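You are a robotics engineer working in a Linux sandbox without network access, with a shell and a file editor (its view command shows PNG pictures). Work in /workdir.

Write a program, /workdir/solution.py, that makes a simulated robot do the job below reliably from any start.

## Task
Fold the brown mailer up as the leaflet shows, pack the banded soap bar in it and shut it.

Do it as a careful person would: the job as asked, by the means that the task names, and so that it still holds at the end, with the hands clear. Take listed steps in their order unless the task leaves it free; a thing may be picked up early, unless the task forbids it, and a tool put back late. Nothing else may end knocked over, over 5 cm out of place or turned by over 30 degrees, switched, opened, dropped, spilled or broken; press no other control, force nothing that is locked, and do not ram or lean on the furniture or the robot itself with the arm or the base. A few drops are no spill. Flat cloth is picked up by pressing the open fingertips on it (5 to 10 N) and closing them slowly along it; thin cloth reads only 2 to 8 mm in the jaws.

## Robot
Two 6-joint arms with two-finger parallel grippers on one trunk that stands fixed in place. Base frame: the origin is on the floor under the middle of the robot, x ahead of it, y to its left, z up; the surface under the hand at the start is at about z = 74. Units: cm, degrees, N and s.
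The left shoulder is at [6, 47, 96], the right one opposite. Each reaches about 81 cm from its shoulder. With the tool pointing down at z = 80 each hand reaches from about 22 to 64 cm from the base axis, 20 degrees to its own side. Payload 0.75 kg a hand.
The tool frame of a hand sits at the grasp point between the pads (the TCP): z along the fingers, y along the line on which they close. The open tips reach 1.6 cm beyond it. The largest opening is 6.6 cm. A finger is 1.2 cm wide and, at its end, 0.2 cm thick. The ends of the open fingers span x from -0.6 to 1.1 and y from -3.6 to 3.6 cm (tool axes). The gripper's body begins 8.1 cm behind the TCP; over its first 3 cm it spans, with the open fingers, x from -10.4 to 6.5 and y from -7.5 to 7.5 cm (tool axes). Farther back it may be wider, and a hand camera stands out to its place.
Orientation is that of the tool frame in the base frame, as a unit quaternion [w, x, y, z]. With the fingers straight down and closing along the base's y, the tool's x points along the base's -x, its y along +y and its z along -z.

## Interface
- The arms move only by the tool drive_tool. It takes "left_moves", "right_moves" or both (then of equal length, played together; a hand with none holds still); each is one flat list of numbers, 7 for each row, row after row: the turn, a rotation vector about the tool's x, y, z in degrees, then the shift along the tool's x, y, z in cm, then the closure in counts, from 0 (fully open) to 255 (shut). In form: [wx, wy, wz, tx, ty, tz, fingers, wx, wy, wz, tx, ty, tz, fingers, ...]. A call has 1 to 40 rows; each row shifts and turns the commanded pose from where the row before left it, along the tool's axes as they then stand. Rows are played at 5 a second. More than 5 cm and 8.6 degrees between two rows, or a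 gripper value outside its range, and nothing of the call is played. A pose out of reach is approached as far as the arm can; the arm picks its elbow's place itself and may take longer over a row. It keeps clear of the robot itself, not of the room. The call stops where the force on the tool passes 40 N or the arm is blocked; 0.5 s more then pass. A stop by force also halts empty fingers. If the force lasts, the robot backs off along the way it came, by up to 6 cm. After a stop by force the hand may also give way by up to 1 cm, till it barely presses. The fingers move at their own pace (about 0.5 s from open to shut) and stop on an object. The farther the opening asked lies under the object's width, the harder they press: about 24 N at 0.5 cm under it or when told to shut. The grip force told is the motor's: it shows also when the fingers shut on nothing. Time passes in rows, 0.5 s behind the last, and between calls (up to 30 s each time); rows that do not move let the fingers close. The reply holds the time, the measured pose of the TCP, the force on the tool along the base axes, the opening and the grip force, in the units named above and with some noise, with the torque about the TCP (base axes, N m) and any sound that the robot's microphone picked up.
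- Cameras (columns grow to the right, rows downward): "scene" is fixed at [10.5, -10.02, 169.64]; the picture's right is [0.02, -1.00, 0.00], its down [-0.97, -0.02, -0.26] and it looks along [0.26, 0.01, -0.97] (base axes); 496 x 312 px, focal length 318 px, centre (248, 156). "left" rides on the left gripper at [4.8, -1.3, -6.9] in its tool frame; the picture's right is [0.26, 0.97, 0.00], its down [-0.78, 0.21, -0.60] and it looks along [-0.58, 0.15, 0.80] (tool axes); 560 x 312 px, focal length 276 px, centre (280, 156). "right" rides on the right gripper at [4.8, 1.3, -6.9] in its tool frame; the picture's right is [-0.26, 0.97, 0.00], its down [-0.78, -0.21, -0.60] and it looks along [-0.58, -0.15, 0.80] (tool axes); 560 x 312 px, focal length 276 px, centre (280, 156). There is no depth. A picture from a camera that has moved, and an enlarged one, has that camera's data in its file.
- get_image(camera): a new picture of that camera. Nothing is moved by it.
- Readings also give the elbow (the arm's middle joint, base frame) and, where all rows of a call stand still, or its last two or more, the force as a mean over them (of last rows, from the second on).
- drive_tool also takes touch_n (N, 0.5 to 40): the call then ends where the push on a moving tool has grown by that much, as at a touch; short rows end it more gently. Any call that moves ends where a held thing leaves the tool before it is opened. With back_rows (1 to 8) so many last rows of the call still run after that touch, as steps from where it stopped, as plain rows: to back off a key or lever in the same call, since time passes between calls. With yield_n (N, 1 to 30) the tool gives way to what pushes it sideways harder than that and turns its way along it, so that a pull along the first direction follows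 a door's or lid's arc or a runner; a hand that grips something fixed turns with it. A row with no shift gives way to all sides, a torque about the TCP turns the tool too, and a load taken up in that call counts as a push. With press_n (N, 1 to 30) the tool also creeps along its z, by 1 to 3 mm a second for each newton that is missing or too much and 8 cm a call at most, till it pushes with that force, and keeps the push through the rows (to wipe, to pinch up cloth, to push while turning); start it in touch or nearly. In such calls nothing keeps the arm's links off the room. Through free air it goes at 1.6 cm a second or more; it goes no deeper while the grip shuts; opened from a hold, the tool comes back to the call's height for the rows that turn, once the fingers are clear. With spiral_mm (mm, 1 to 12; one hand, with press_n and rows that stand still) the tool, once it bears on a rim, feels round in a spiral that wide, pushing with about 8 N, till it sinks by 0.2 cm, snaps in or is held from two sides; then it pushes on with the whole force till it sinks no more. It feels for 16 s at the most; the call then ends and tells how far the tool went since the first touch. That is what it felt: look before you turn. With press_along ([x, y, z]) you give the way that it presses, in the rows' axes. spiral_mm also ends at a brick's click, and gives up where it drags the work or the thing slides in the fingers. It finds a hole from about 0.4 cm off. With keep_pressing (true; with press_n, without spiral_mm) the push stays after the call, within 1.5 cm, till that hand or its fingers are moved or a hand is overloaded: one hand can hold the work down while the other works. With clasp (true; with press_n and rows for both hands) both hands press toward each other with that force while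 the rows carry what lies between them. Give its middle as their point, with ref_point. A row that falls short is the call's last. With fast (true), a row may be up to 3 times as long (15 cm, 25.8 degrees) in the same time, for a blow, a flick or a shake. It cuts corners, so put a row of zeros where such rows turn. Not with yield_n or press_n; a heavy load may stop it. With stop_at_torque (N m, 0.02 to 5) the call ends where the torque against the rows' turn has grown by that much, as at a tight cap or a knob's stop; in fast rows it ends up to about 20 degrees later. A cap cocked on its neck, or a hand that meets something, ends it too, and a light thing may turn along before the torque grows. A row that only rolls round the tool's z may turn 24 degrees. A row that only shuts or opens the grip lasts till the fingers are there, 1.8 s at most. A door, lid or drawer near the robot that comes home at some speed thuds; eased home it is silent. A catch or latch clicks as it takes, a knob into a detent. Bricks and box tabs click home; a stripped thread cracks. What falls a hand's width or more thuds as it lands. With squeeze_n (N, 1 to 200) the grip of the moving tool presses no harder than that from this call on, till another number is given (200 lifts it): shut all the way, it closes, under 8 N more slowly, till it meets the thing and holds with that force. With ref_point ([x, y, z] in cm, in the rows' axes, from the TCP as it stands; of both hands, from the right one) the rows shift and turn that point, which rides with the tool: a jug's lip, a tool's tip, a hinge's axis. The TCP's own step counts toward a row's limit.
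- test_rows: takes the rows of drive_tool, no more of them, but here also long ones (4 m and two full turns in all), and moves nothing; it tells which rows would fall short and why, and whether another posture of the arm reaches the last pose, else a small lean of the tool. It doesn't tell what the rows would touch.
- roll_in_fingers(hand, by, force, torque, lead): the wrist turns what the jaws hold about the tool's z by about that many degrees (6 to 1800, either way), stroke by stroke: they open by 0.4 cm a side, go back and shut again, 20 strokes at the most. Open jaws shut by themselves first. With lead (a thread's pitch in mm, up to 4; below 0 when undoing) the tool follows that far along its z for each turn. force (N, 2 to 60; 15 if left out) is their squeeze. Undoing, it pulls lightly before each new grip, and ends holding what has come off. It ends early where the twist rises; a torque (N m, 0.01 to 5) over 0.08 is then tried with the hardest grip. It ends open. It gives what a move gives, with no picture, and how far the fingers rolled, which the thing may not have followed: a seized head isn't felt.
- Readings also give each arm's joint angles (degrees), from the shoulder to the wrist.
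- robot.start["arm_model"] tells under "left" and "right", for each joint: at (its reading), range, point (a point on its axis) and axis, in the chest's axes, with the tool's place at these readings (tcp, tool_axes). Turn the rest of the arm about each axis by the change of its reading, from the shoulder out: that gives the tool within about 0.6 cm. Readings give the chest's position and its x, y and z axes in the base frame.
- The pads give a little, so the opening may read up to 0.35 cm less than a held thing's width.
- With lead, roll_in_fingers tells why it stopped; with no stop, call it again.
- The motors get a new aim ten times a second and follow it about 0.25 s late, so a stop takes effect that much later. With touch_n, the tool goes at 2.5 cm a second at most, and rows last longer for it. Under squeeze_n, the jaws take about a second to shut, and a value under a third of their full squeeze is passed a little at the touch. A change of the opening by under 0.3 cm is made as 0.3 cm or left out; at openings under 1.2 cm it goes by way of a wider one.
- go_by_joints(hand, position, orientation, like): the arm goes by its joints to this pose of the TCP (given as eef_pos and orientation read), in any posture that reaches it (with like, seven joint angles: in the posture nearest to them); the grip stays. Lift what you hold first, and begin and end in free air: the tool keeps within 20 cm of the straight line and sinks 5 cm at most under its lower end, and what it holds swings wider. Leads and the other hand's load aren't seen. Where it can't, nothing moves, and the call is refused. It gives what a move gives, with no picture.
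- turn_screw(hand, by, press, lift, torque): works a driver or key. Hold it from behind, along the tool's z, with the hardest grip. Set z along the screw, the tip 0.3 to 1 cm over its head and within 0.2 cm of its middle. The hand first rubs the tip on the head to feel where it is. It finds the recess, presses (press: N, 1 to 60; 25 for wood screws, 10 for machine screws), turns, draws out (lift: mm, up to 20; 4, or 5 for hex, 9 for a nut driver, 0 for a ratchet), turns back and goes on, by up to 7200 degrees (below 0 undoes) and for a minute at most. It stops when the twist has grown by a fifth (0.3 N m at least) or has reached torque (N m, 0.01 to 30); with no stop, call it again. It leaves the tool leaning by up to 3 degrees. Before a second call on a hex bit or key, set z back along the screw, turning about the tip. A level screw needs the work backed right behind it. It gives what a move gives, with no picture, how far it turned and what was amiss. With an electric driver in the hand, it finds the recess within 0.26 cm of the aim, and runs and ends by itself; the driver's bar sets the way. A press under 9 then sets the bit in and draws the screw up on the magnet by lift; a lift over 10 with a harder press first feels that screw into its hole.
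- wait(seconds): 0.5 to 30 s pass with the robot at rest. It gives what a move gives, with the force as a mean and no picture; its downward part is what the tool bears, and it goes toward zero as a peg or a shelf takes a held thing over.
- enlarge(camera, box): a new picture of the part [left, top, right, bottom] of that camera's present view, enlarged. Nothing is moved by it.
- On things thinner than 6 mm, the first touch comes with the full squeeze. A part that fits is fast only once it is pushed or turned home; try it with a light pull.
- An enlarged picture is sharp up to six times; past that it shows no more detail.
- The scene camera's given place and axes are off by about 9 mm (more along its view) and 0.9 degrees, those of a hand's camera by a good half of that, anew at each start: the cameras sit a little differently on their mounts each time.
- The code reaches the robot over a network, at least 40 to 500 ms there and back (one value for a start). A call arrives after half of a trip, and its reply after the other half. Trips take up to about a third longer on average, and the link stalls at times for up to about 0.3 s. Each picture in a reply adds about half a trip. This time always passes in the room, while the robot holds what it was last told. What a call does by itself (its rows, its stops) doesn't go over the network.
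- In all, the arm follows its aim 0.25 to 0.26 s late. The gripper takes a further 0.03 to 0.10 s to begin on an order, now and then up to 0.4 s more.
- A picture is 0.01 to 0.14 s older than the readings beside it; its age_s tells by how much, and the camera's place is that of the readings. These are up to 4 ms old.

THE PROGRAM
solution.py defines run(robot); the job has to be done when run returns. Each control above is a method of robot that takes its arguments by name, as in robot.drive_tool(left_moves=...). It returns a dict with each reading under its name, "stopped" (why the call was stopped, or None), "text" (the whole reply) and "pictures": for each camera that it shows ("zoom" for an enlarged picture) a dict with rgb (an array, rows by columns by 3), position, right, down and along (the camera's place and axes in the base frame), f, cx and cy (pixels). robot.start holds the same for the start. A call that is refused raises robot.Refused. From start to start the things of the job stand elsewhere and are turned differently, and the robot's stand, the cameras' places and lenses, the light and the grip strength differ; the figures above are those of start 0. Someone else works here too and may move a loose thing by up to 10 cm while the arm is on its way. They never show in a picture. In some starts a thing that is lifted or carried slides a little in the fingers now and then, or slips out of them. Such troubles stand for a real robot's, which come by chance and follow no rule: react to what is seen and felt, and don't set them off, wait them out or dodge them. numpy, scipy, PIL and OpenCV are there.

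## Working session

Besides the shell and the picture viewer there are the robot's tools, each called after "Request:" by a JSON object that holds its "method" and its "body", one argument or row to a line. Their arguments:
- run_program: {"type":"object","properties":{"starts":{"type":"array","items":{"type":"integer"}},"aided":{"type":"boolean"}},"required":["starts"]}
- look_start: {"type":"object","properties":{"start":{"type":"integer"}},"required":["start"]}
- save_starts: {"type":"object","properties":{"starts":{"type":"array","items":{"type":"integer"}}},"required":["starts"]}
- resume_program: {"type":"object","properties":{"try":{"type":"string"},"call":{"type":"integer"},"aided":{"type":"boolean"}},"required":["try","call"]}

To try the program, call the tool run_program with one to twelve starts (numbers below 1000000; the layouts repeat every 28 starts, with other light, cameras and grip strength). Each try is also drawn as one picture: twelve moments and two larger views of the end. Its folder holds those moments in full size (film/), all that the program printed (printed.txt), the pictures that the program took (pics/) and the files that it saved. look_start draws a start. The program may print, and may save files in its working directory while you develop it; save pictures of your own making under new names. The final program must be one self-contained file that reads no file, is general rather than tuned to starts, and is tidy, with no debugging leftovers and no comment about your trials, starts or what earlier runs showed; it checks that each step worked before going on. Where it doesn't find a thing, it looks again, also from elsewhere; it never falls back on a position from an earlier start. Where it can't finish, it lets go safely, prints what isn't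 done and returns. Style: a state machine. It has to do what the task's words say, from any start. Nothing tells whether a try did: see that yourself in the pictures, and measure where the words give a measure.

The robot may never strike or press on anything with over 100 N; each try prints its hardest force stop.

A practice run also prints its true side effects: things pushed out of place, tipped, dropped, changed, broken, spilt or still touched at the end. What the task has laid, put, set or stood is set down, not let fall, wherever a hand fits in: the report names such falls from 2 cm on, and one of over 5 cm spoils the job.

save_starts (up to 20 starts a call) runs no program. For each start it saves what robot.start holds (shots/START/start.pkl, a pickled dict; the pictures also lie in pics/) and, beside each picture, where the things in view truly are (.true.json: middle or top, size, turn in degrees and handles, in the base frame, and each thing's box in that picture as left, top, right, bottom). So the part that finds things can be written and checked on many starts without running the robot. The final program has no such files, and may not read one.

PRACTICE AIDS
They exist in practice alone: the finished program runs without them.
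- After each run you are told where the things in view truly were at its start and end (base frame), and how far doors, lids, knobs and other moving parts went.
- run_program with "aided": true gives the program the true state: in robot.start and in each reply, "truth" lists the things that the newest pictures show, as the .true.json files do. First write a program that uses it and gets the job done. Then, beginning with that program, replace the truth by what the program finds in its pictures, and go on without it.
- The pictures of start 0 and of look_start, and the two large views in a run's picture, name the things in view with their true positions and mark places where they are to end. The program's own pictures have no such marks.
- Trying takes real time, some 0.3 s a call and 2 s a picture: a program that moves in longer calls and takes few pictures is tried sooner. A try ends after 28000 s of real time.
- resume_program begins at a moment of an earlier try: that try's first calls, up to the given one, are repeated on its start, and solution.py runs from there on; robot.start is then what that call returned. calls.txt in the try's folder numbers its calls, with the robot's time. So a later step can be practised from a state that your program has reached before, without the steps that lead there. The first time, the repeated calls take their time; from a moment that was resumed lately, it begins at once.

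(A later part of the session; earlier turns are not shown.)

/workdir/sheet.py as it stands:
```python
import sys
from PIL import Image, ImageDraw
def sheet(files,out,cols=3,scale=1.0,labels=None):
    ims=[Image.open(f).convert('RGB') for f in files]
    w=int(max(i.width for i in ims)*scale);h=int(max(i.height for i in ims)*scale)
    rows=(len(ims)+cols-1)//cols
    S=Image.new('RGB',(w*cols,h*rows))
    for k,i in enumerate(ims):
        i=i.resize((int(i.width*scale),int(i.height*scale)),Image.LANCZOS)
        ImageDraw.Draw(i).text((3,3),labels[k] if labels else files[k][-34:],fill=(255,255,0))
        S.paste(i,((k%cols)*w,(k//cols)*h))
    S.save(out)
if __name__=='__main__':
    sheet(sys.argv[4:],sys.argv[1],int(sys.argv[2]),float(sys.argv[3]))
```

```bash
cd /workdir; sed -n 481,951p dev/task.py
```

```text
        R = self.held(name, 45, 100, 0)

        def aim(angle, force=0.0):
            return self.poke("lid", {"back": angle, "lid": 2}, (19.5, 5 * s), R, force)
        hands.travel({name: aim(60).but(box.way(0, 11 * s, 2))})
        hands.move({name: aim(60)})
        self.together(name, [aim(78, 1), aim(90, 1)], step=1.2)
        self.together(name, [aim(75)], step=1.2)
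        hands.move({name: aim(72).but(box.way(0, 11 * s, 2))})
        self.note("left it", name)  #DEV
        box.folds["back"] = 87

    def hold_front(self, name):
        """Keep the front wall upright and the mailer down; gives the aim of the pinch."""
        pinch = self.pinch_front(name, 3.0 * SIDE[name], 26, -1)
        self.hands.move({name: pinch.but(push=(0, 0, -14))}, free=False)
        return pinch

    def raise_side(self, name):
        """Tip the mailer, slip a finger under the side flap and lift the outer wall."""
        box, hands, other, s = self.box, self.hands, OTHER[name], SIDE[name]

        def fork(angle, load=0.0):
            bend = min(angle / 4, 12) * load
            folds, R = side_folds(name, angle, bend, bend), self.held(name, np.interp(angle, (20, 90), (55, 42)), 95, 0)
            finger, edge = int(np.sign(R[:, 1] @ box.way(0, s, 0))), np.interp(angle, (25, 50), (1, 0))
            return self.on(f"{name} inner", folds, (-1, s * (18.4 + 2 * edge), 0), R, OPEN, at=finger_tip(finger) - 2.5 * edge * UP,
                           push=load * 1.8 * box.frame(f"{name} inner", folds)[0][:, 2])
        pinch, under = self.pinch_front(other, -3.0 * s, 26, -1), fork(25)
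        hands.travel({name: under.but(box.way(0, 3.5 * s, 6))})
        hands.move({name: under.but(box.way(0, 3.5 * s, 0))})
        hands.settle(name)
        pivot = 8.97 if box.folds[f"{other} outer"] > 45 else 20.4
        rise = 6.6 - box.point(0, 20.4 * s, 0, f"{name} inner")[2] + TABLE
        lower = self.tip_up(other, pinch, ((-4.6 * s, -pivot * s), (4.6 * s, -pivot * s)), np.degrees(max(rise, 0) / (20.4 + pivot)))
        hands.move({name: under}, step=1.5)
        self.note("under", name, other)  #DEV
        hands.move({other: lower + [pinch.but(push=(0, 0, -20))]}, step=0.8, free=False)
        self.together(name, [fork(a, 1) for a in np.linspace(25, 93, 7)], step=1.2)
        self.robot.wait(seconds=2)
        self.note("raised", name)  #DEV
        self.together(name, [fork(a) for a in np.linspace(85, 42, 4)], step=2.5)
        box.folds.update(side_folds(name, 50, 5, 3))
        self.withdraw(name, back=5, up=0)
        self.let_go(other, back=8)

    def roll_side(self, name):
        """Push the inner wall over the ears with one finger, till the open jaws stand astride the whole wall."""
        box, hands, s = self.box, self.hands, SIDE[name]

        def axes(tilt):
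            early = np.interp(tilt, (12, 18), (0, 1))
            R = box.axes(lean(8 - 7 * early, -s * tilt), (1, 0.2 * s * early, 0))
            return R, int(np.sign(R[:, 1] @ box.way(0, s, 0)))

        def inner(angle, curl, tilt, force, y=19.2):
            (R, finger), x = axes(tilt), np.interp(curl, (80, 135), (-3.0, -1.1))    # at first the camera has to pass in front of the lid
            return self.poke(f"{name} inner", side_folds(name, angle, curl / 2, curl / 2), (x, y * s), R, force, FULL_GAP, -finger)

        def outer(angle, x, y, tilt, gap):
            R, finger = axes(tilt)
            return self.poke(f"{name} outer", {f"{name} outer": angle}, (x, y * s), R, 2, gap, finger)
        raised, curled = min(box.folds[f"{name} outer"], 65), box.folds[f"{name} top"] + box.folds[f"{name} inner"]
        if curled < 75:
            y = np.interp(curled, (35, 60), (19.2, 17.6))
            way = [inner(raised, min(curled, 10), 20, 1, y), inner((raised + 88) / 2, curled + 5, 20, 1.5, y), inner(88, curled + 15, 18, 2, y)]
            later = (96, 35, 14), (95, 55, 10), (92, 80, 6), (91, 100, 3), (90, 120, 0), (90, 140, 0)
            way += [inner(angle, curl, tilt, 3) for angle, curl, tilt in later if curl > curled + 15]
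        else:                                                                        # it was rolled before, and has sprung open
            way = [outer(angle, -3.0, 13.9, 22, FULL_GAP) for angle in np.linspace(raised, 91, 4)]
            way += [outer(91, -3.0, 13.9, 22, 4.4), outer(91, -2.0, 13.0, 0, 4.2), outer(90, -1.1, 11.4, 0, 3.0)]
        behind = way[0].but(box.way(0, 3.0 * s, 0) + 0.5 * UP, push=(0, 0, 0))
        hands.travel({name: behind.but(box.way(0, 2 * s, 6))})
        hands.move({name: behind})
        self.together(name, way, step=0.8)
        self.note("rolled", name)  #DEV

    def latch_side(self, name):
        """Squeeze the wall flat, lifting the tab over the floor, then draw the tab down till it clicks into its slot."""
        box, hands, arm = self.box, self.hands, self.hands[name]
        squeeze = Aim(box.point(-1.1, 8.5 * SIDE[name], 2.6), box.axes(lean(8, 0), (1, 0, 0)), SHUT)
        hands.clicks = 0
        for _ in range(4):
            hands.move({name: squeeze.but(-0.4 * UP, grip=closure(2.0))}, step=0.4, free=False, squeeze_n=200)
            hands.move({name: squeeze}, free=False, dwell=5)
            self.note("squeezed", name)  #DEV
            if arm.gap < 0.55:
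                raise Trouble(f"the {name} wall is not between the fingers")
            if arm.gap > 1.1:
                hands.move({name: squeeze.but(0.3 * UP, push=5 * UP)}, step=0.3, free=False, dwell=3)
                hands.move({name: squeeze}, step=0.3, free=False)
                self.note("lifted", name)  #DEV
            hands.move({name: squeeze}, free=False, dwell=3, squeeze_n=11)
            for depth in (0.8, 1.4):
                if arm.gap < 1.3 and not hands.clicks:
                    hands.move({name: squeeze.but(-depth * UP, push=-12 * depth * UP)}, step=0.3, free=False, dwell=2)
            hands.move({name: Aim(arm.where(TIP), squeeze.R, SHUT)}, free=False, squeeze_n=200)
            self.note("latched", name)  #DEV
            if hands.clicks:
                box.folds.update(locked_folds(name))
                return
        raise Trouble(f"the {name} tab did not click")

    def fold_side(self, name):
        box, other = self.box, OTHER[name]
        self.hold_front(other)
        if not box.locked(f"{other} outer"):
            self.right_back_wall(name)
        self.roll_side(name)
        self.latch_side(name)
        self.let_go(other, back=8)
        if name == "left":
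            self.slide(name, self.site(TURNED))
        self.let_go(name, gap=4.0, back=8)

    # -- packing

    def open_lid(self):
        """Push the lid back, so that it stays out of the way."""
        box, hands, peak = self.box, self.hands, -80

        def aim(angle, force=0.0):
            R = self.held("right", np.interp(-angle, (0, 60), (55, 45)), 5, 0)
            return self.poke("lid", {"lid": angle}, (19.6, -3.5), R, force, face=-1)
        pinch = self.pinch_front("left", 3.0, 26, -1)
        if (np.abs(box.place - self.site(PACKING)) > (0.5, 0.5, 2.0)).any():
            self.slide("left", self.site(PACKING))
            box, pinch = self.box, hands["left"].aim
        hands.move({"left": pinch.but(push=(0, 0, -14))}, free=False)
        before = aim(20)
        hands.travel({"right": before.but(-8 * before.R[:, 2])})
        hands.move({"right": before})
        self.together("right", [aim(a, 1.5) for a in np.linspace(0, peak, 7)], step=1.2)
        self.robot.wait(seconds=3)
        self.note("opened", "right")  #DEV
        self.together("right", [aim(a) for a in np.linspace(peak + 10, -15, 4)], step=2.5)
        box.folds["lid"] = spring_back(peak)
        self.withdraw("right")
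        self.let_go("left", back=8)

    def spot_soap(self):
        """Find the soap bar from afar, or else from lookouts well above the lid; None if it is nowhere to be seen."""
        eyes = self.eyes

        def views():
            yield eyes.scene_view(eyes.top.point(18, 42), 26)
            for across in (51, 40):
                self.hands.travel({"right": eyes.stance("right", (8, 45, 0), eyes.top.point(12, across), 38)})
                yield eyes.hand_view("right")
                yield eyes.scene_view(eyes.top.point(18, 42), 34)
        return next(filter(None, (find_soap([view]) for view in views())), None)

    def make_room(self, soap):
        """Slide the mailer aside if its lid would be in the hand's way at the soap bar, or may be hiding it."""
        place = self.site(PACKING)
        x, y, _ = (soap.centre - (*place[:2], TABLE)) @ rz(place[2]) if soap else np.zeros(3)
        if y > (-22 if x < 27 else -14):
            place += rz(place[2]) @ (0, min(y + 25, 4 if self.slanting else 11), 0)
        self.bring_to(place)

    def draw_nearer(self, soap, pull):
        """Press a fingertip on the soap bar's near end and draw it over the table; gives it as it should then lie."""
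        end = rz(soap.yaw) @ np.clip(9 * unit(pull) @ rz(soap.yaw), -0.3 * soap.size, 0.3 * soap.size)
        press = Aim(soap.centre + end + soap.size[2] * UP, tool_axes(-UP, pull), SHUT)
        self.hands.travel({"right": press.but(9 * UP)})
        self.hands.move({"right": press.but(UP)}, step=1.5)
        way = [press, press.but(push=-7 * UP), press.but(pull, push=-7 * UP), press.but(pull), press.but(pull + UP)]
        self.hands.move({"right": way}, step=0.6, free=False)
        self.note("drawn", "right")  #DEV
        self.hands.move({"right": press.but(pull + 10 * UP)})
        return soap._replace(centre=soap.centre + pull)

    def size_up(self, soap):
        """Look at the soap bar closely from above; a hand that has to lean for this still faces it."""
        target = soap.centre + 2 * UP
        self.hands.travel({"right": self.eyes.stance("right", (8, 45, 0), target, 27).about(target)})
        return find_soap([self.eyes.hand_view("right")])

    def get_at_soap(self):
        """Find the soap bar, make room there and measure it; draw it nearer if it lies too far out to be lifted."""
        soap = None
        for _ in range(6):
            expected = soap or self.spot_soap()
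            self.make_room(expected)
            soap = expected and self.size_up(expected)
            self.say("   soap", expected and expected.centre, soap, self.soap())  #DEV
            if soap and soap.miss < 0.25 and np.linalg.norm(soap.centre - expected.centre) < 1.5:
                inward = (self.hands["right"].points[1] - soap.centre) * (1, 1, 0)
                excess = np.linalg.norm(inward) - LIFTING_REACH
                if excess < 0:
                    return soap
                soap = self.draw_nearer(soap, unit(inward) * (excess + 3))
        raise Trouble("the soap bar is not seen lying within reach")

    def take_soap(self, soap):
        """Lift the soap bar just off the table; gives how the hand leans on it."""
        hands = self.hands
        point, upright = soap.centre + 1.1 * UP, rz(soap.yaw) @ DOWN
        take = Aim(point, hands["right"].leaned(point, upright), closure(soap.size[1] + 1.1))
        hands.travel({"right": take.but(11 * UP)})
        hands.move({"right": take.but((soap.size[2] + 0.2) * UP)}, step=1.5)
        hands.settle("right")
        if not soap_in_place(soap, self.eyes.hand_view("right")):
            raise Trouble("the soap bar has been moved")
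        hands.move({"right": take}, step=0.8)
        self.route = [take.but(grip=SHUT)]
        hands.move({"right": self.route}, free=False, dwell=6, squeeze_n=14)
        self.carry_soap(soap, [take.but(1.5 * UP, grip=SHUT)], step=0.8)
        return rotvec(upright.T @ take.R)

    def carry_soap(self, soap, way, **options):
        self.hands.move({"right": way}, **options)
        self.route += way
        self.say("   gap", self.hands["right"].gap)  #DEV
        if abs(self.hands["right"].gap - soap.size[1]) > 0.5:
            raise Trouble("the soap bar is not between the fingers")

    def way_round_lid(self, beside):
        """From where the soap bar was lifted to an aim beside the tray, wide of the lid's wing."""
        lifted, past = self.hands["right"].aim, beside.but(self.box.way(9, -3, 0))
        way = [past, beside] if (lifted.point - past.point) @ self.box.way(1, 0, 0) > 0 else [beside]
        if self.slanting:        # a leaning hand passes over the wing, so it turns once it is clear of the other soaps
            return [lifted.but(8 * unit(past.point - lifted.point)), *way]
        return [*(aim.but(R=lifted.R) for aim in way), beside]

    def pack_soap(self):
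        """Carry the soap bar low to the tray, lift it over the side wall and set it down on the floor."""
        soap = self.get_at_soap()
        box, hands, taken = self.box, self.hands, self.take_soap(soap)
        tilt = np.clip(taken, -24, 24)                                           # with more, the camera would meet the side wall
        height = 7.6 + soap.size[0] / 2 * sin(np.linalg.norm(taken - tilt))      # a tipped bar hangs lower
        put = Aim(box.point(0, abs(tilt[1]) / 20, CARD + 1.1), rz(box.yaw + 90) @ DOWN @ turn(tilt), SHUT)
        self.carry_soap(soap, self.way_round_lid(put.but(box.way(-1, -21, 1.3))))
        self.confirm()
        self.carry_soap(soap, [put.but(box.way(-1, -18, 3)), put.but(box.way(-1, -17, height))], step=1.5)
        self.carry_soap(soap, [put.but(box.way(-1, -5, height)), put.but(height * UP)], step=1.5)
        hands.settle("right")
        self.confirm()
        self.carry_soap(soap, [put.but(0.8 * UP)], step=1.0)
        hands.move({"right": put.but(push=(0, 0, -4))}, step=0.3, free=False)
        self.note("down", "right")  #DEV
        self.route = []
        hands.move({"right": put.but(grip=closure(5.7))}, free=False, dwell=3, squeeze_n=200)
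        hands.move({"right": [put.but(6.5 * UP, grip=None), put.but(box.way(-1, -22, 9), grip=None)]}, step=1.5)

    # -- the lid

    def flap_grip(self, name, panel, angle, grip=SHUT):
        """Aim of a hand that holds the tuck flap or a wing by its faces."""
        s, folds = SIDE[name], {panel: angle}
        spot, slant, camera = ((23.0, 3.8 * s), 60, 1) if panel == "tuck" else ((14.8, 9.7 * s), 63, -1)
        axes = self.box.frame(panel, folds)[0]
        R = tool_axes(axes @ vec(-cos(slant), -s * sin(slant), 0), axes @ vec(camera, 0, 0))
        return self.on(panel, folds, (*spot, CARD / 2), R, grip)

    def take_flap(self, name, panel):
        angle = self.box.folds[panel]
        self.approach({name: self.flap_grip(name, panel, angle, closure(5.0))}, near=0.0)
        self.shut_on_card(name, self.flap_grip(name, panel, angle))

    def twist(self, name, panel, peak):
        """Turn a held flap about its crease, and ease it back."""
        box, hands, rest = self.box, self.hands, spring_back(peak) - 2
        hands.move({name: [self.flap_grip(name, panel, a) for a in np.linspace(box.folds[panel], peak, 12)]}, step=1.2, free=False)
        self.robot.wait(seconds=3)
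        self.note("twisted", name)  #DEV
        hands.move({name: [self.flap_grip(name, panel, a) for a in np.linspace(peak, rest, 5)]}, step=2.0, free=False)
        box.folds[panel] = rest

    def crimp(self, name):
        """Push a half-folded wing over with one finger, squeeze it onto the lid and let it spring back."""
        box, hands, s, panel = self.box, self.hands, SIDE[name], f"{name} wing"
        lid, lever = box.frame("lid")[0], 3.1
        R = tool_axes(lid @ vec(-sin(18), -s * cos(18), 0), -lid[:, 0])
        finger = int(np.sign(R[:, 1] @ lid[:, 2]))

        def aim(angle, force=0.0):
            gap = lever * sin(max(angle, 90)) + np.interp(angle, (95, 115), (1.5, 0.5))
            return self.poke(panel, {panel: angle}, (15.2, s * (7.72 + lever)), R, 0, gap, finger).but(push=-force * s * lid[:, 1])

        def jaws(gap):
            return self.on("lid", {}, (15.2, s * (7.72 - lever), gap / 2), R, closure(gap))
        begin = min(box.folds[panel], 60)
        self.approach({name: aim(begin - 25)}, back=2.5, near=0.0)
        hands.move({name: [aim(a, 4) for a in np.linspace(begin, 130, 7)]}, step=0.8, free=False)
        hands.move({name: [aim(150, 2), jaws(1.1)]}, step=0.8, free=False)
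        self.robot.wait(seconds=3)
        self.note("crimped", name)  #DEV
        hands.move({name: [jaws(4.5), jaws(FULL_GAP).but(-0.5 * lid[:, 2])]}, step=0.5, free=False)
        box.folds[panel] = 94
        self.withdraw(name, back=7, up=0)

    def fold_tuck(self):
        """The tuck flap stays short of square, so that it springs against the front wall and keeps the lid shut."""
        name, other = HANDS if self.slanting else HANDS[::-1]
        self.take_flap(other, f"{other} wing")
        self.take_flap(name, "tuck")
        self.twist(name, "tuck", 120)
        self.let_go(name)
        self.let_go(other)

    def turn_wings(self):
        for name in HANDS:
            self.take_flap(name, f"{name} wing")
        for name in HANDS:
            if self.box.folds[f"{name} wing"] < WING_TURNED:
                self.twist(name, f"{name} wing", 100)
        for name in HANDS:
            self.let_go(name)

    def fold_wing(self, name):
        other = OTHER[name]
        self.take_flap(other, f"{other} wing")
        self.crimp(name)
        self.let_go(other, back=7)

    def lower_lid(self):
        """Push the lid over from behind, so that it comes to rest leaning forward."""
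        box, hands = self.box, self.hands

        def aim(lid, force=0.0):
            R = self.held("right", np.interp(lid, (-40, 50), (55, 40)), np.interp(lid, (-40, 50), (108, 100)), 0)
            return self.poke("lid", {"lid": lid}, (18.8, -2.5), R, force)
        self.hold_left_wall()
        begin = box.folds["lid"]
        hands.travel({"right": aim(begin - 14).but(box.way(0, -11, 1))})
        hands.move({"right": aim(begin - 14)}, step=1.5)
        hands.move({"right": [aim(a, 1.2) for a in np.linspace(begin, 60, 9)]}, step=1.2, free=False)
        self.robot.wait(seconds=2)
        self.note("lowered", "right", "left")  #DEV
        hands.move({"right": [aim(a) for a in (45, 30, 12)]}, step=1.5, free=False)
        box.folds["lid"] = 24
        hands.move({"right": aim(12).but(6 * UP)})
        self.leave_left_wall()

    def astride(self, lid, tuck=None, front=3.2, force=0.0, drive=0.0, tilt=0.0):
        """Aim of the right hand with one fingertip on the lid and the other on the tuck flap, or open if `tuck` is None."""
        box, folds = self.box, {"lid": lid, "tuck": tuck or 180 - lid}
        rear, sideways = box.point(17.9, 1.5, 0, "lid", folds), box.way(0, 1, 0)
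        across = rear - box.point(20.6 + front, 1.5, 0, "tuck", folds) if tuck else FULL_GAP * box.way(cos(tilt), 0, sin(tilt))
        gap, R = np.linalg.norm(across), tool_axes(cos(20) * cross(sideways, unit(across)) + sin(20) * sideways, -sideways)
        return Aim(rear, R, closure(gap), at=finger_tip(int(np.sign(R[:, 1] @ across)), gap) - (0.5, 0, 0),
                   push=force * box.frame("lid", folds)[0][:, 2] + box.way(drive, 0, 0))

    def bear_on_lid(self, way, leeway):
        self.hands.move({"right": way}, step=0.5, free=False, dwell=2)
        self.note("bear", "right", "left")  #DEV
        if np.linalg.norm(self.hands["right"].miss()) > leeway:
            raise Trouble("the lid does not come down")

    def tuck_in(self):
        """Pinch the tuck flap in while the lid comes down, till it is behind the front wall."""
        self.hold_left_wall()
        lid, tuck = min(self.box.folds["lid"] + 5, 50), min(self.box.folds["tuck"], 90)
        self.approach({"right": self.astride(lid, tuck)}, back=3.0)
        self.bear_on_lid([self.astride(lid, tuck), self.astride(max(lid, 42), tuck + 6, force=2)], 2.0)
        pinch = np.linspace((max(lid, 44), tuck + 14, 1.0), (54, 113, 3.4), 5)
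        self.bear_on_lid([self.astride(a, t, force=2, drive=drive) for a, t, drive in pinch], 2.0)
        down = [self.astride(a, 113, front, force=2, drive=3) for a, front in ((58, 3.2), (63, 3.0), (68, 2.5), (72, 2.0))]
        self.bear_on_lid([*down, self.astride(74, force=3)], 2.5)
        self.leave_left_wall()

    def shut_lid(self):
        """Tuck the flap in, unless it is in, and press the lid home."""
        lid, self.pressed = self.box.folds["lid"], False
        if lid < 60 or self.box.folds["tuck"] < 80:
            self.tuck_in()
        else:
            self.approach({"right": self.astride(min(lid - 6, 78))})
        self.bear_on_lid([self.astride(80, force=4), self.astride(90, force=5, tilt=-5), self.astride(90, force=16, tilt=-5)], 2.0)
        self.robot.wait(seconds=3)
        self.pressed = self.hands["right"].miss()[2] < 0.6
        self.box.folds.update(lid=91, tuck=88)
        self.withdraw("right")
        self.robot.wait(seconds=5)


# ---------------------------------------------------------------- the state machine

State = namedtuple("State", "task place act parts done needs", defaults=[()])
TRIES = 7


def folded(**ranges):
    """Test that these panels' folds lie within their ranges."""
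    return lambda job: all(low <= job.box.folds[panel.replace("_", " ")] <= high for panel, (low, high) in ranges.items())


def ears_state(side):
    ears = {f"{side} {wall} ear": (least, 130) for wall, least in EAR_IN.items()}
    return State(f"fold the {side} ears in", CORNERING, lambda job: job.fold_ears(side), ["front", "back", *ears], folded(**ears))


def side_states(side, place):
    def raised(job):
        outer, top, inner = (job.box.folds[panel] for panel in side_folds(side, *LOCKED))
        return outer + 0.3 * (top + inner) > 30
    return [State(f"raise the {side} wall", place, lambda job: job.raise_side(side), [f"{side} outer", "front"], raised, [f"fold the {side} ears in"]),
            State(f"roll the {side} wall in", place, lambda job: job.fold_side(side), [side, "front", "back"],
                  lambda job: job.box.locked(f"{side} outer"), [f"raise the {side} wall"])]


def wing_state(side):
    return State(f"fold the {side} wing", PACKING, lambda job: job.fold_wing(side), ["lid", f"{side} wing"],
                 folded(**{f"{side} wing": (82, 120)}), ["turn the wings in"])


STATES = {state.task: state for state in (
    State("find the flat mailer", None, Job.survey, [], lambda job: True),
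    State("lift the front wall", PRYING, Job.lift_front, ["front"], folded(front=(17, 110))),
    State("fold the front wall up", FOLDING, Job.fold_front, ["front"], folded(front=(62, 110)), ["lift the front wall"]),
    State("raise the back wall", FOLDING, Job.raise_back, ["front", "back", "lid"], folded(back=(60, 110))),
    State("crease the back wall", FOLDING, Job.crease_back, ["back", "lid", "left back ear", "right back ear"],
          folded(back=(78, 110)), ["raise the back wall"]),
    ears_state("left"),
    ears_state("right"),
    *side_states("left", CORNERING),
    *side_states("right", TURNED),
    State("open the lid wide", None, Job.open_lid, ["lid"], folded(lid=(-60, -33))),
    State("pack the soap bar", None, Job.pack_soap, ["lid"], lambda job: soap_inside(job.box, job.views)),
    State("fold the tuck flap", PACKING, Job.fold_tuck, ["lid", "tuck"], folded(tuck=(52, 90))),
    State("turn the wings in", PACKING, Job.turn_wings, ["lid", "left wing", "right wing"],
          folded(left_wing=(WING_TURNED, 120), right_wing=(WING_TURNED, 120))),
    wing_state("right"),
    wing_state("left"),
    State("bring the lid forward", PACKING, Job.lower_lid, ["lid"], folded(lid=(10, 120))),
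    State("shut the lid", PACKING, Job.shut_lid, ["closure"], lambda job: job.pressed and job.box.folds["lid"] > 86, ["bring the lid forward"]),
)}


def attempt(job, state):
    """One go at a state: put the mailer in place, act, look; tells whether the state's work is seen done."""
    try:
        if state.place is not None:
            job.bring_to(job.site(state.place), exactly=job.go > 2)
        state.act(job)
        job.look(*state.parts)
    except (Trouble, job.robot.Refused) as trouble:
        print(f"{state.task}: {trouble}")
        job.say("TROUBLE", state.task, trouble)  #DEV
        job.note("trouble", force=True)  #DEV
        job.back_off()
        if not job.box:
            return False
        job.look(*state.parts)
    return state.done(job)


def work_through(job, agenda):
    """Take the states in turn. One that fails is tried again, after those before it whose work has come undone."""
    tries = Counter()
    while agenda and tries[agenda[0]] < TRIES:
        state = STATES[agenda[0]]
        job.begin(state.task, tries[state.task])  #DEV
        tries[state.task] += 1
        job.go = tries[state.task]
        if attempt(job, state):
            del agenda[0]
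        else:
            agenda[:0] = [task for task in state.needs if not STATES[task].done(job)]


def run(robot):
    job, agenda = Job(robot), list(STATES)
    try:
        work_through(job, agenda)
    except (Lost, Trouble, robot.Refused) as trouble:
        print(trouble)
        with suppress(Trouble, robot.Refused):
            job.back_off()
    print("not done: " + ", ".join(agenda) if agenda else "the soap bar is packed and the mailer is shut")
```

```bash
cd /workdir; ls runs/151_start422/pics/*.png | tail -30; echo; cat runs/151_start426/printed.txt; ls runs/151_start426/pics/*.png | tail -50; cat dev/rebuild.py; cat dev/dbg.py; cat mk.py
```

```text
runs/151_start422/pics/562_zoom.png
runs/151_start422/pics/564_right.png
runs/151_start422/pics/566_right.png
runs/151_start422/pics/568_right.png
runs/151_start422/pics/570_right.png
runs/151_start422/pics/572_right.png
runs/151_start422/pics/574_right.png
runs/151_start422/pics/583_left.png
runs/151_start422/pics/584_right.png
runs/151_start422/pics/585_zoom.png
runs/151_start422/pics/586_zoom.png
runs/151_start422/pics/588_right.png
runs/151_start422/pics/590_right.png
runs/151_start422/pics/592_right.png
runs/151_start422/pics/594_right.png
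runs/151_start422/pics/596_right.png
runs/151_start422/pics/598_right.png
runs/151_start422/pics/608_left.png
runs/151_start422/pics/609_right.png
runs/151_start422/pics/610_zoom.png
runs/151_start422/pics/611_zoom.png
runs/151_start422/pics/613_right.png
runs/151_start422/pics/615_right.png
runs/151_start422/pics/617_right.png
runs/151_start422/pics/619_right.png
runs/151_start422/pics/621_right.png
runs/151_start422/pics/623_right.png
runs/151_start422/pics/632_left.png
runs/151_start422/pics/633_right.png
runs/151_start422/pics/634_zoom.png

fold the tuck flap: the right hand did not get hold of the card
fold the tuck flap: the right hand did not get hold of the card
fold the tuck flap: the right hand did not get hold of the card
fold the tuck flap: the right hand did not get hold of the card
fold the tuck flap: the right hand did not get hold of the card
fold the tuck flap: the right hand did not get hold of the card
not done: fold the tuck flap, turn the wings in, fold the right wing, fold the left wing, bring the lid forward, shut the lid
runs/151_start426/pics/588_right.png
runs/151_start426/pics/589_zoom.png
runs/151_start426/pics/593_left.png
runs/151_start426/pics/594_right.png
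runs/151_start426/pics/595_zoom.png
runs/151_start426/pics/601_left.png
runs/151_start426/pics/602_right.png
runs/151_start426/pics/603_zoom.png
runs/151_start426/pics/608_left.png
runs/151_start426/pics/609_right.png
runs/151_start426/pics/610_zoom.png
runs/151_start426/pics/628_left.png
runs/151_start426/pics/629_right.png
runs/151_start426/pics/630_zoom.png
runs/151_start426/pics/634_left.png
runs/151_start426/pics/635_right.png
runs/151_start426/pics/636_zoom.png
runs/151_start426/pics/642_left.png
runs/151_start426/pics/643_right.png
runs/151_start426/pics/644_zoom.png
runs/151_start426/pics/649_left.png
runs/151_start426/pics/650_right.png
runs/151_start426/pics/651_zoom.png
runs/151_start426/pics/667_left.png
runs/151_start426/pics/668_right.png
runs/151_start426/pics/669_zoom.png
runs/151_start426/pics/673_left.png
runs/151_start426/pics/674_right.png
runs/151_start426/pics/675_zoom.png
runs/151_start426/pics/682_left.png
runs/151_start426/pics/683_right.png
runs/151_start426/pics/684_zoom.png
runs/151_start426/pics/688_left.png
runs/151_start426/pics/689_right.png
runs/151_start426/pics/690_zoom.png
runs/151_start426/pics/710_left.png
runs/151_start426/pics/711_right.png
runs/151_start426/pics/712_zoom.png
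runs/151_start426/pics/722_left.png
runs/151_start426/pics/723_right.png
runs/151_start426/pics/724_zoom.png
runs/151_start426/pics/730_left.png
runs/151_start426/pics/731_right.png
runs/151_start426/pics/732_zoom.png
runs/151_start426/pics/736_left.png
runs/151_start426/pics/737_right.png
runs/151_start426/pics/738_zoom.png
runs/151_start426/pics/758_left.png
runs/151_start426/pics/759_right.png
runs/151_start426/pics/760_zoom.png
"""rebuild.py RUN_startN  -> the calibration of an unaided try, from its pictures"""
import sys,pickle,json,glob,zlib,base64,copyreg
from PIL import Image
exec(''.join(open(f'/workdir/dev/{f}.py').read() for f in('core','box','see','task')))
np.set_printoptions(precision=2,suppress=True,linewidth=200,legacy='1.25')
copyreg.pickle(Top,lambda t:(tuple,(tuple(t),)))
run_=sys.argv[1]; n=run_.split('start')[1]
files=[f for f in sorted(glob.glob(f'/workdir/runs/{run_}/pics/*.png')) if not f.split('/')[-1].startswith('000')]
def pic(f): return {**json.load(open(f[:-3]+'json')),'rgb':np.array(Image.open(f).convert('RGB'))}
class Rob:
    start=pickle.load(open(f'/workdir/shots/{n}/start.pkl','rb'))
    def get_image(s,camera): f=files.pop(0); assert camera in f,(camera,f); return {'pictures':{camera:pic(f)}}
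    def enlarge(s,**k): return s.get_image('zoom')
def _follow(h,rows,last,free,dwell,**o):
    for name,t in rows.items(): a=h[name]; a.aim,a.goal=last[name],t[-1][0]; a.q=a.goal.copy()
Hands._follow=_follow
class J(Job):
    say=staticmethod(print); anchor=lambda s:0
s=J(Rob()); s.survey()
s.box=Mailer(*s.site(PACKING),{**locked_folds('left'),**locked_folds('right'),'lid':-42})
arms={h:{**a.__dict__,'aim':{k:getattr(a.aim,k) for k in('point','R','grip','at','push')}} for h,a in s.hands.arms.items()}
job={k:v for k,v in s.__dict__.items() if k not in('robot','hands','box','eyes','views')}; job['rebuilt']=True
eyes=({k:v for k,v in s.eyes.__dict__.items() if k not in('robot','hands','scene')},{k:getattr(s.eyes.scene,k) for k in('pose','f','middle')})
open(f'/workdir/runs/{run_}/state_12.txt','w').write("0 "+base64.b64encode(zlib.compress(pickle.dumps(dict(eyes=eyes,arms=arms,box=s.box.__dict__,job=job)))).decode())
for k in sys.argv[2:]:
    p=pic(f'/workdir/runs/{run_}/pics/{k}_right.png'); A=s.hands['right']; pose=chained(camera_pose(p),between(s.eyes.given['right'],(np.zeros(3),np.eye(3))))
    A.q=A.solve(*pose,A.posture(*pose)); soap=find_soap([View(p,chained(A.pose(),s.eyes.mounts['right']),s.eyes.top)]); print(k,A.q,A.pose()[0],A.pose()[1][:,2],soap)
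A=s.hands['right']; print(A.points[1],A.shift,A.limits.T)
for c,yaw in (((62.3,-13.3),25),((64.4,-12),52),((63,-3.5),25),((62,-6),25),((66,-10),25),((68,-6),25),((58,-7),25)):
    p=vec(*c,75.1); up=rz(yaw)@DOWN; print(c,yaw,round(np.linalg.norm((p-A.points[1])[:2]),1),rotvec(up.T@A.leaned(p,up)))

# ---------------------------------------------------------------- development aids
import pickle, time, base64, zlib, traceback
from PIL import Image
import copyreg; copyreg.pickle(Top,lambda t:(tuple,(tuple(t),)))
np.set_printoptions(precision=2,suppress=True,linewidth=200,legacy='1.25')
NAMES={'front wall':'front','back wall':'back','lid':'lid','tuck flap':'tuck'}
for _s in HANDS: NAMES.update({f'{_s} outer wall':f'{_s} outer',f'{_s} wall top':f'{_s} top',f'{_s} inner wall':f'{_s} inner',f'{_s} lid wing':f'{_s} wing',f'{_s} front ear':f'{_s} front ear',f'{_s} back ear':f'{_s} back ear'})
def short(k): return k if ' ' not in k else k[0].upper()+''.join(w[0] for w in k.split()[1:])
OUT=open('out.txt','w')
_take0=Hands.take
def _take(h,reply):
    _take0(h,reply); x={k:v for k,v in reply.items() if (not k.startswith(('left','right','chest','text','truth','pictures','clock','stops so')) and v) or 'reach' in k}
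    if x: print('   !!',reply['clock'],str(x)[:230],file=OUT,flush=True)
Hands.take=_take
def fl(f):
    lock={s:abs(f.get(f'{s} outer',90)-90)<3 and 76<f.get(f'{s} top',81)<90 and abs(f.get(f'{s} inner',99)-97)<8 for s in HANDS}
    return ' '.join(f'{short(k)}={v:.0f}' for k,v in sorted(f.items()) if abs(v)>2.5 and not(k.split()[0] in HANDS and 'wing' not in k and lock[k.split()[0]] and f.get(k.split()[0]+' top',0)>70))
_init=View.__init__
def _keep(v,*a): _init(v,*a); v.raw=a
View.__init__=_keep
class Spy:
    def __init__(s,robot): s.r=robot; s.start=robot.start; s.Refused=robot.Refused; s.truth=[]
    def __getattr__(s,k):
        def call(**a):
            r=getattr(s.r,k)(**a); s.truth+=r.get('truth',[]); return r
        return call
class Dev(Job):
    """the job with the truth logged beside it"""
    def __init__(s,robot,state=None):
        robot=Spy(robot); s.n=0; s.things={}; s.frame0=None
        if state:
            s.robot=robot; d=pickle.loads(zlib.decompress(base64.b64decode(state)))
            s.hands=Hands.__new__(Hands); s.hands.robot=robot; s.hands.arms={}; s.hands.clicks=0
            for h,v in d['arms'].items():
                a=Arm.__new__(Arm); a.__dict__.update(v); a.aim=Aim(**v['aim']); s.hands.arms[h]=a
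            s.box=Mailer(0,0,0); s.box.__dict__.update(d['box']); s.__dict__.update(d['job']); s.views=[]; s.confirmed=False; s.route=[]
            e=s.eyes=Eyes.__new__(Eyes); e.__dict__.update(d['eyes'][0]); e.top=Top(*e.top); e.robot=robot; e.hands=s.hands; e.scene=View.__new__(View); e.scene.__dict__.update(d['eyes'][1]); e.scene.card=np.zeros((312,496))
            if d['job'].get('rebuilt'):
                for a in s.hands.arms.values(): a.read(robot.start); a.command=a.chain(a.q)[:2]; a.rest(); a.bias=-a.give(a.q,TIP,np.zeros(3))
                s.hands.agree(); s.frame0=(vec(0,0,0),vec(0,0,0))
            return
        Job.__init__(s,robot); robot.truth+=robot.start.get('truth',[])
    def say(s,*a): print(*a,file=OUT,flush=True)
    def save(s,tag):
        arms={h:{**a.__dict__,'aim':{k:getattr(a.aim,k) for k in('point','R','grip','at','push')}} for h,a in s.hands.arms.items()}
        job={k:v for k,v in s.__dict__.items() if k not in('robot','hands','box','eyes','views','bring_to')}
        eyes=({k:v for k,v in s.eyes.__dict__.items() if k not in('robot','hands','scene')},{k:getattr(s.eyes.scene,k) for k in('pose','f','middle')})
        s.hands.take(s.robot.wait(seconds=0.5))
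        if s.box: open(f'state_{tag}.txt','w').write(f"{s.hands.reply['clock']} "+base64.b64encode(zlib.compress(pickle.dumps(dict(eyes=eyes,arms=arms,box=s.box.__dict__,job=job)))).decode())
    def mine(s,xy,yaw):
        true,est=s.frame0; d=est[2]-true[2]; return vec(*(est[:2]+rz(d)[:2,:2]@(vec(*xy[:2])-true[:2])),yaw+d)
    def fresh(s,last=48):
        T={t['name']:t for t in s.robot.truth[-last:]}; s.things.update({t['name']:t for t in s.robot.truth}); s.robot.truth=[]
        folds={NAMES[k[13:]]:t['now'] for k,t in T.items() if k[13:] in NAMES}; m=T.get('brown mailer'); pl=None
        if m and s.frame0: pl=s.mine(m['centre'],m['yaw']+90); pl[2]=(pl[2]+90)%180-90
        return pl,folds,m and m['tilt']
    def anchor(s):
        s.fresh(); t=s.things.get('brown mailer')
        if t: true=vec(*t['centre'][:2],(t['yaw']+180)%180-90); s.frame0=(true,s.box.place); s.say('   frame off',s.box.place-true)
    def soap(s):
        s.fresh(); t=s.things.get('banded soap bar')
        return t and s.frame0 and (s.mine(t['centre'],t['yaw']),t['centre'][2],t['tilt'])
    def seen(s,box,fit,parts):
        s.n+=1; pl,folds,tilt=s.fresh()
        pickle.dump(dict(views=[v.raw for v in s.views],expected=(s.box.place,dict(s.box.folds)),parts=parts,seen=(box.place,box.folds),true=(pl,folds)),open(f'look_{s.n:03d}.pkl','wb'))
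        err={k:v-folds[k] for k,v in box.folds.items() if k in folds and abs(v-folds[k])>5}
        s.say(f'[{s.n}] look {s.hands.reply["clock"]:.0f}s',box.place.round(1),f'fit {fit:.2f}',fl(box.folds),'| off',None if pl is None else (box.place-pl).round(1),f'TILT {tilt}' if tilt else '',' '.join(f'{short(k)}{v:+.0f}' for k,v in err.items()))
    def note(s,tag,*names,force=False):
        if not s.box: return
        txt=' '.join(f'{n[0]} miss {s.hands[n].miss().round(1)} F {np.round(s.hands[n].force).astype(int)} gap {s.hands[n].gap}'+(f' q {s.hands[n].q.round().astype(int)} dq {(s.hands[n].q-s.hands[n].goal).round(1)}' if np.linalg.norm(s.hands[n].miss())>0.9 and tag!='pried' else '') for n in names)
        if QUIET and not force: return s.say('  .',tag,txt)
        s.n+=1; v=s.eyes.scene_view(s.box.point(3,0,4),15); Image.fromarray(v.raw[0]['rgb']).save(f'v_{s.n:03d}_{tag}.png'); pl,folds,tilt=s.fresh(16)
        for cam in CAMS: Image.fromarray(s.robot.get_image(camera=cam)['pictures'][cam]['rgb']).save(f'v_{s.n:03d}_{cam}.png'); folds={**s.fresh(16)[1],**folds}
        s.say(f'  .{s.n}',tag,txt,'|',None if pl is None else (pl-s.box.place).round(1),f'TILT {tilt}' if tilt else '',fl(folds))
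    carried=0
    def carry_soap(s,soap,way,**o):
        s.carried+=1
        if FAULT and FAULT[0]=='slip' and s.carried==FAULT[1]:
            a=s.hands['right'].aim; mid=a.but((way[-1].point-a.point)*FAULT[2])
            s.hands.move({'right':mid},**o); s.hands.move({'right':mid.but(grip=closure(5.8))},dwell=4); s.hands.move({'right':mid},dwell=3); way=way[-1:]; s.note('slipped',force=True)
        Job.carry_soap(s,soap,way,**o)
    blind=True
    def spot_soap(s):
        global find_soap
        real=find_soap
        if FAULT==('blind',) and s.blind: s.blind=False; find_soap=lambda v:s.say('   blind',(r:=real(v)) and (r.centre,round(r.miss,2)))
        try: return Job.spot_soap(s)
        finally: find_soap=real
    abort=0
    def confirm(s,hidden=False):
        Job.confirm(s,hidden)
        if not hidden and s.abort:
            s.abort-=1
            if not s.abort: raise Trouble('test abort')
    def relocate(s,x,y,yaw,abort):
        home=s.site(PACKING); soap=s.get_at_soap(); lean=s.take_soap(soap)
        t=Aim(vec(x,y,75.1),rz(yaw)@DOWN@turn(lean),SHUT)
        Job.carry_soap(s,soap,[t.but(1.5*UP)]); s.hands.move({'right':t},step=.5,free=False); s.route=[]
        s.hands.move({'right':t.but(grip=closure(6.2))},free=False,dwell=3,squeeze_n=200); s.hands.move({'right':t.but(12*UP,grip=None)})
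        s.look('lid'); s.bring_to(home); s.abort=abort; s.say('-- relocated',x,y,yaw)
    def begin(s,task,tries):
        if FAULT and FAULT[0]=='soapto' and task=='pack the soap bar' and tries<len(FAULT[1]): s.relocate(*FAULT[1][tries])
        if FAULT and FAULT[0]=='shift' and not tries and list(STATES).index(task) in FAULT[1]: s.box.centre+=vec(*FAULT[2],0); s.bring_to=lambda *a,**k:s.__dict__.pop('bring_to')
        index=list(STATES).index(task)
        if s.box and not s.resumed: s.save(f'{index}'+' abcdefgh'[tries].strip())
        s.resumed=False; s.say('==',index,task,f'(try {tries})' if tries else '')
def run(robot):
    global TRIES
    index,blob=STATE[min(STATE,key=lambda t:abs(t-robot.start['clock']))] if STATE else (FIRST,None)
    job,last,TRIES=Dev(robot,blob),LAST if LAST>=0 else index-LAST-1,MAXTRIES
    agenda=list(STATES)[index:last+1]; job.resumed=bool(STATE)
    if STATE and index in(12,): job.look('lid')
    try:
        work_through(job,agenda)
        if not agenda: job.save(f'{last+1}')
    except (Lost,Trouble,robot.Refused) as trouble:
        job.say('END',repr(trouble),traceback.format_exc()[-600:])
    job.say('RESULT',list(STATES).index(agenda[0]) if agenda else last+1,f'{job.hands.reply["clock"]:.0f}s')
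#!/usr/bin/env python3
"""mk.py final | mk.py [RUN:STATE [LAST]]  -> solution.py   (Q=1: no pictures at notes)"""
import sys,os,glob,py_compile,re
os.chdir('/workdir'); state=None; first=0; last=18
src=''.join(open(f'dev/{f}.py').read() for f in('core','box','see','task'))
if sys.argv[1:]==['final']:
    src=open('dev/head.txt').read()+''.join(l for l in src.splitlines(True) if '#DEV' not in l)
else:
    if len(sys.argv)>1 and ':' in sys.argv[1]:
        state={}
        for item in sys.argv[1].split(','):
            r,st=item.split(':'); d=glob.glob(f'runs/{r}')[0]; clock,blob=open(f'{d}/state_{st}.txt').read().split(); state[float(clock)]=(int(re.match(r'\d+',st)[0]),blob)
            c=min((abs(float(l.split()[1])-float(clock)),int(l.split()[0])) for l in open(f'{d}/calls.txt') if l.split()[3]=='wait')
            print('resume',d,'call',c)
    if len(sys.argv)>2: last=sys.argv[2]
    src+=open('dev/dbg.py').read()+f'FIRST,LAST={first},{last}\nSTATE={state!r}\nQUIET={bool(os.environ.get("Q"))}\nCAMS={os.environ.get("V","").split()}\nMAXTRIES={os.environ.get("T","TRIES")}\nFAULT={os.environ.get("F")}\n'
open('solution.py','w').write(src); py_compile.compile('solution.py')
```

View /workdir/runs/151_start422/film.png

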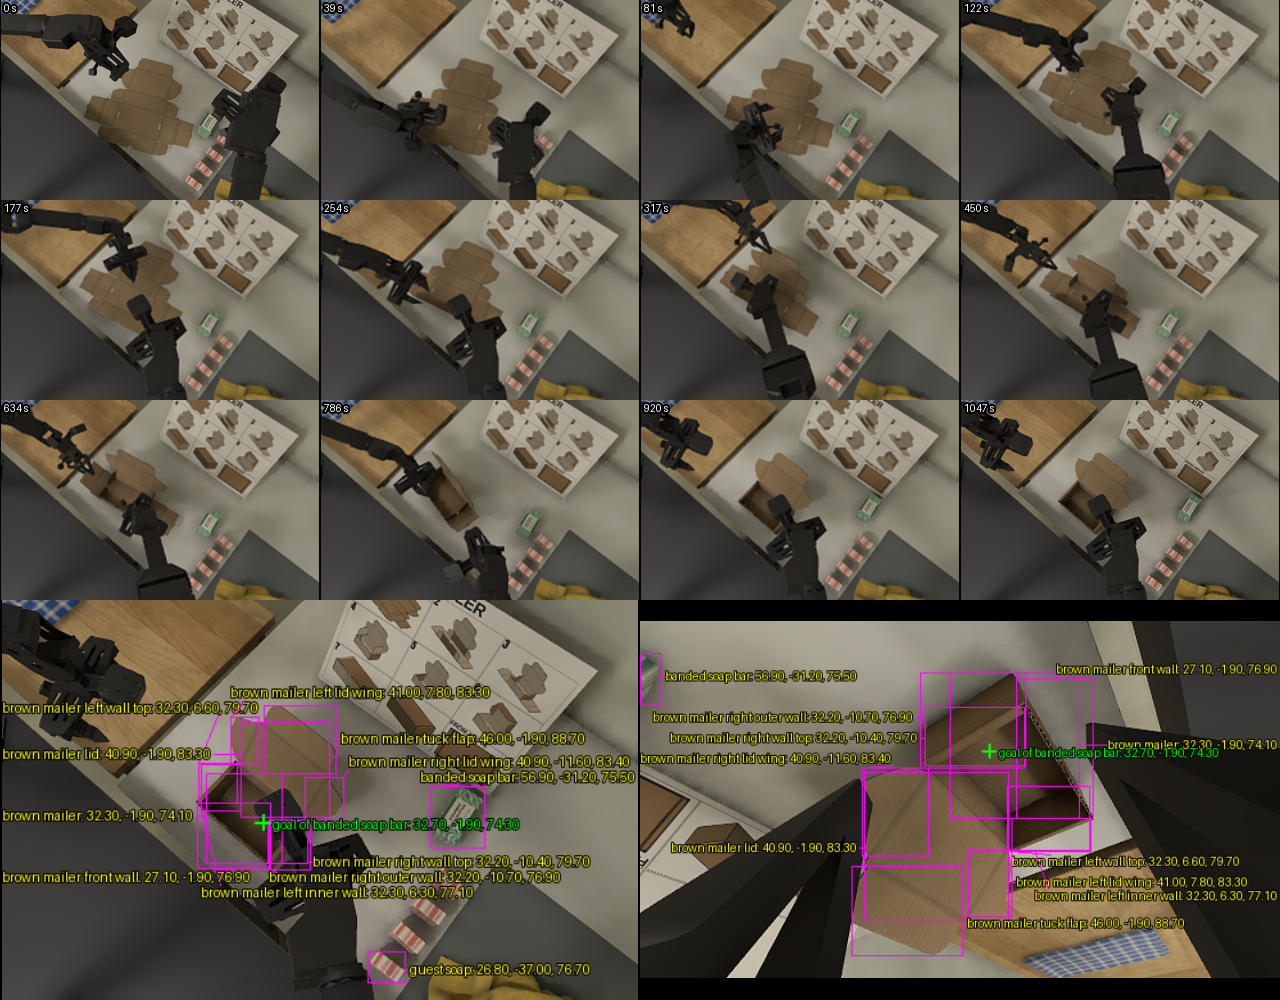

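Request:
{"method": "save_starts", "body": {
  "starts": [422,426]
}}

```text
shots/422: start.pkl, pics/000_scene.true.json, pics/000_right.true.json, pics/000_left.true.json
shots/426: start.pkl, pics/000_scene.true.json, pics/000_right.true.json, pics/000_left.true.json
```

```bash
cd /workdir; python3 sheet.py /tmp/s.png 2 1 runs/151_start422/pics/611_zoom.png runs/151_start422/pics/613_right.png runs/151_start422/pics/615_right.png runs/151_start422/pics/617_right.png; python3 dev/rebuild.py 151_start422 613 615 617 619 2>&1 | head -20
```

```text
   survey [31.33 -6.86 23.17] [31.33 -6.86 23.17] [31.28 -6.92 23.12] 11
   survey [31.33 -6.86 23.17] [31.33 -6.86 23.17] [31.29 -6.92 23.13] 11
   calibrated [31.75 -8.4  22.89] [11, 11]
   top Top(angle=0, near=18.0, left=23.25)
613 [18.13 14.93 95.95  6.09 61.04 13.85] [ 47.37 -32.06  92.9 ] [ 0.1   0.1  -0.99] Soap(centre=array([ 56.81, -31.87,  74.  ]), yaw=4.240665162132544, size=array([10.5,  5.1,  3. ]), miss=0.27226588567698884)
615 [18.13 17.12 92.62  6.04 62.09 13.89] [ 48.58 -31.67  92.92] [ 0.1   0.1  -0.99] Soap(centre=array([ 56.78, -31.89,  74.  ]), yaw=4.371377138879666, size=array([10.5,  5.1,  3. ]), miss=0.2674650736815338)
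617 [18.15 17.17 92.58  5.5  61.83 14.52] [ 48.73 -31.79  92.9 ] [ 0.1   0.09 -0.99] Soap(centre=array([ 56.81, -31.88,  74.  ]), yaw=4.380532784008537, size=array([10.5,  5.1,  3. ]), miss=0.30505882342269774)
619 [18.14 17.1  92.62  5.8  62.03 13.8 ] [ 48.62 -31.73  92.93] [ 0.1   0.1  -0.99] Soap(centre=array([ 56.8 , -31.87,  74.  ]), yaw=4.378212183301812, size=array([10.5,  5.1,  3. ]), miss=0.2727850542522515)
[  5.99 -47.    96.  ] [-0.06  0.07 -0.06] [[-175. -104.    2. -175. -105. -175.]
 [ 175.   70.  178.  175.  126.  175.]]
(62.3, -13.3) 25 65.6 [ -0.34 -21.14  -0.  ]
(64.4, -12) 52 68.1 [  1.9  -29.87   0.02]
(63, -3.5) 25 71.7 [ -1.58 -41.38  -0.04]
(62, -6) 25 69.4 [ -1.08 -32.85  -0.02]
(66, -10) 25 70.5 [ -0.71 -36.11  -0.01]
(68, -6) 25 74.3 [ -1.31 -47.98  -0.05]
(58, -7) 25 65.6 [ -0.75 -21.37  -0.  ]
```

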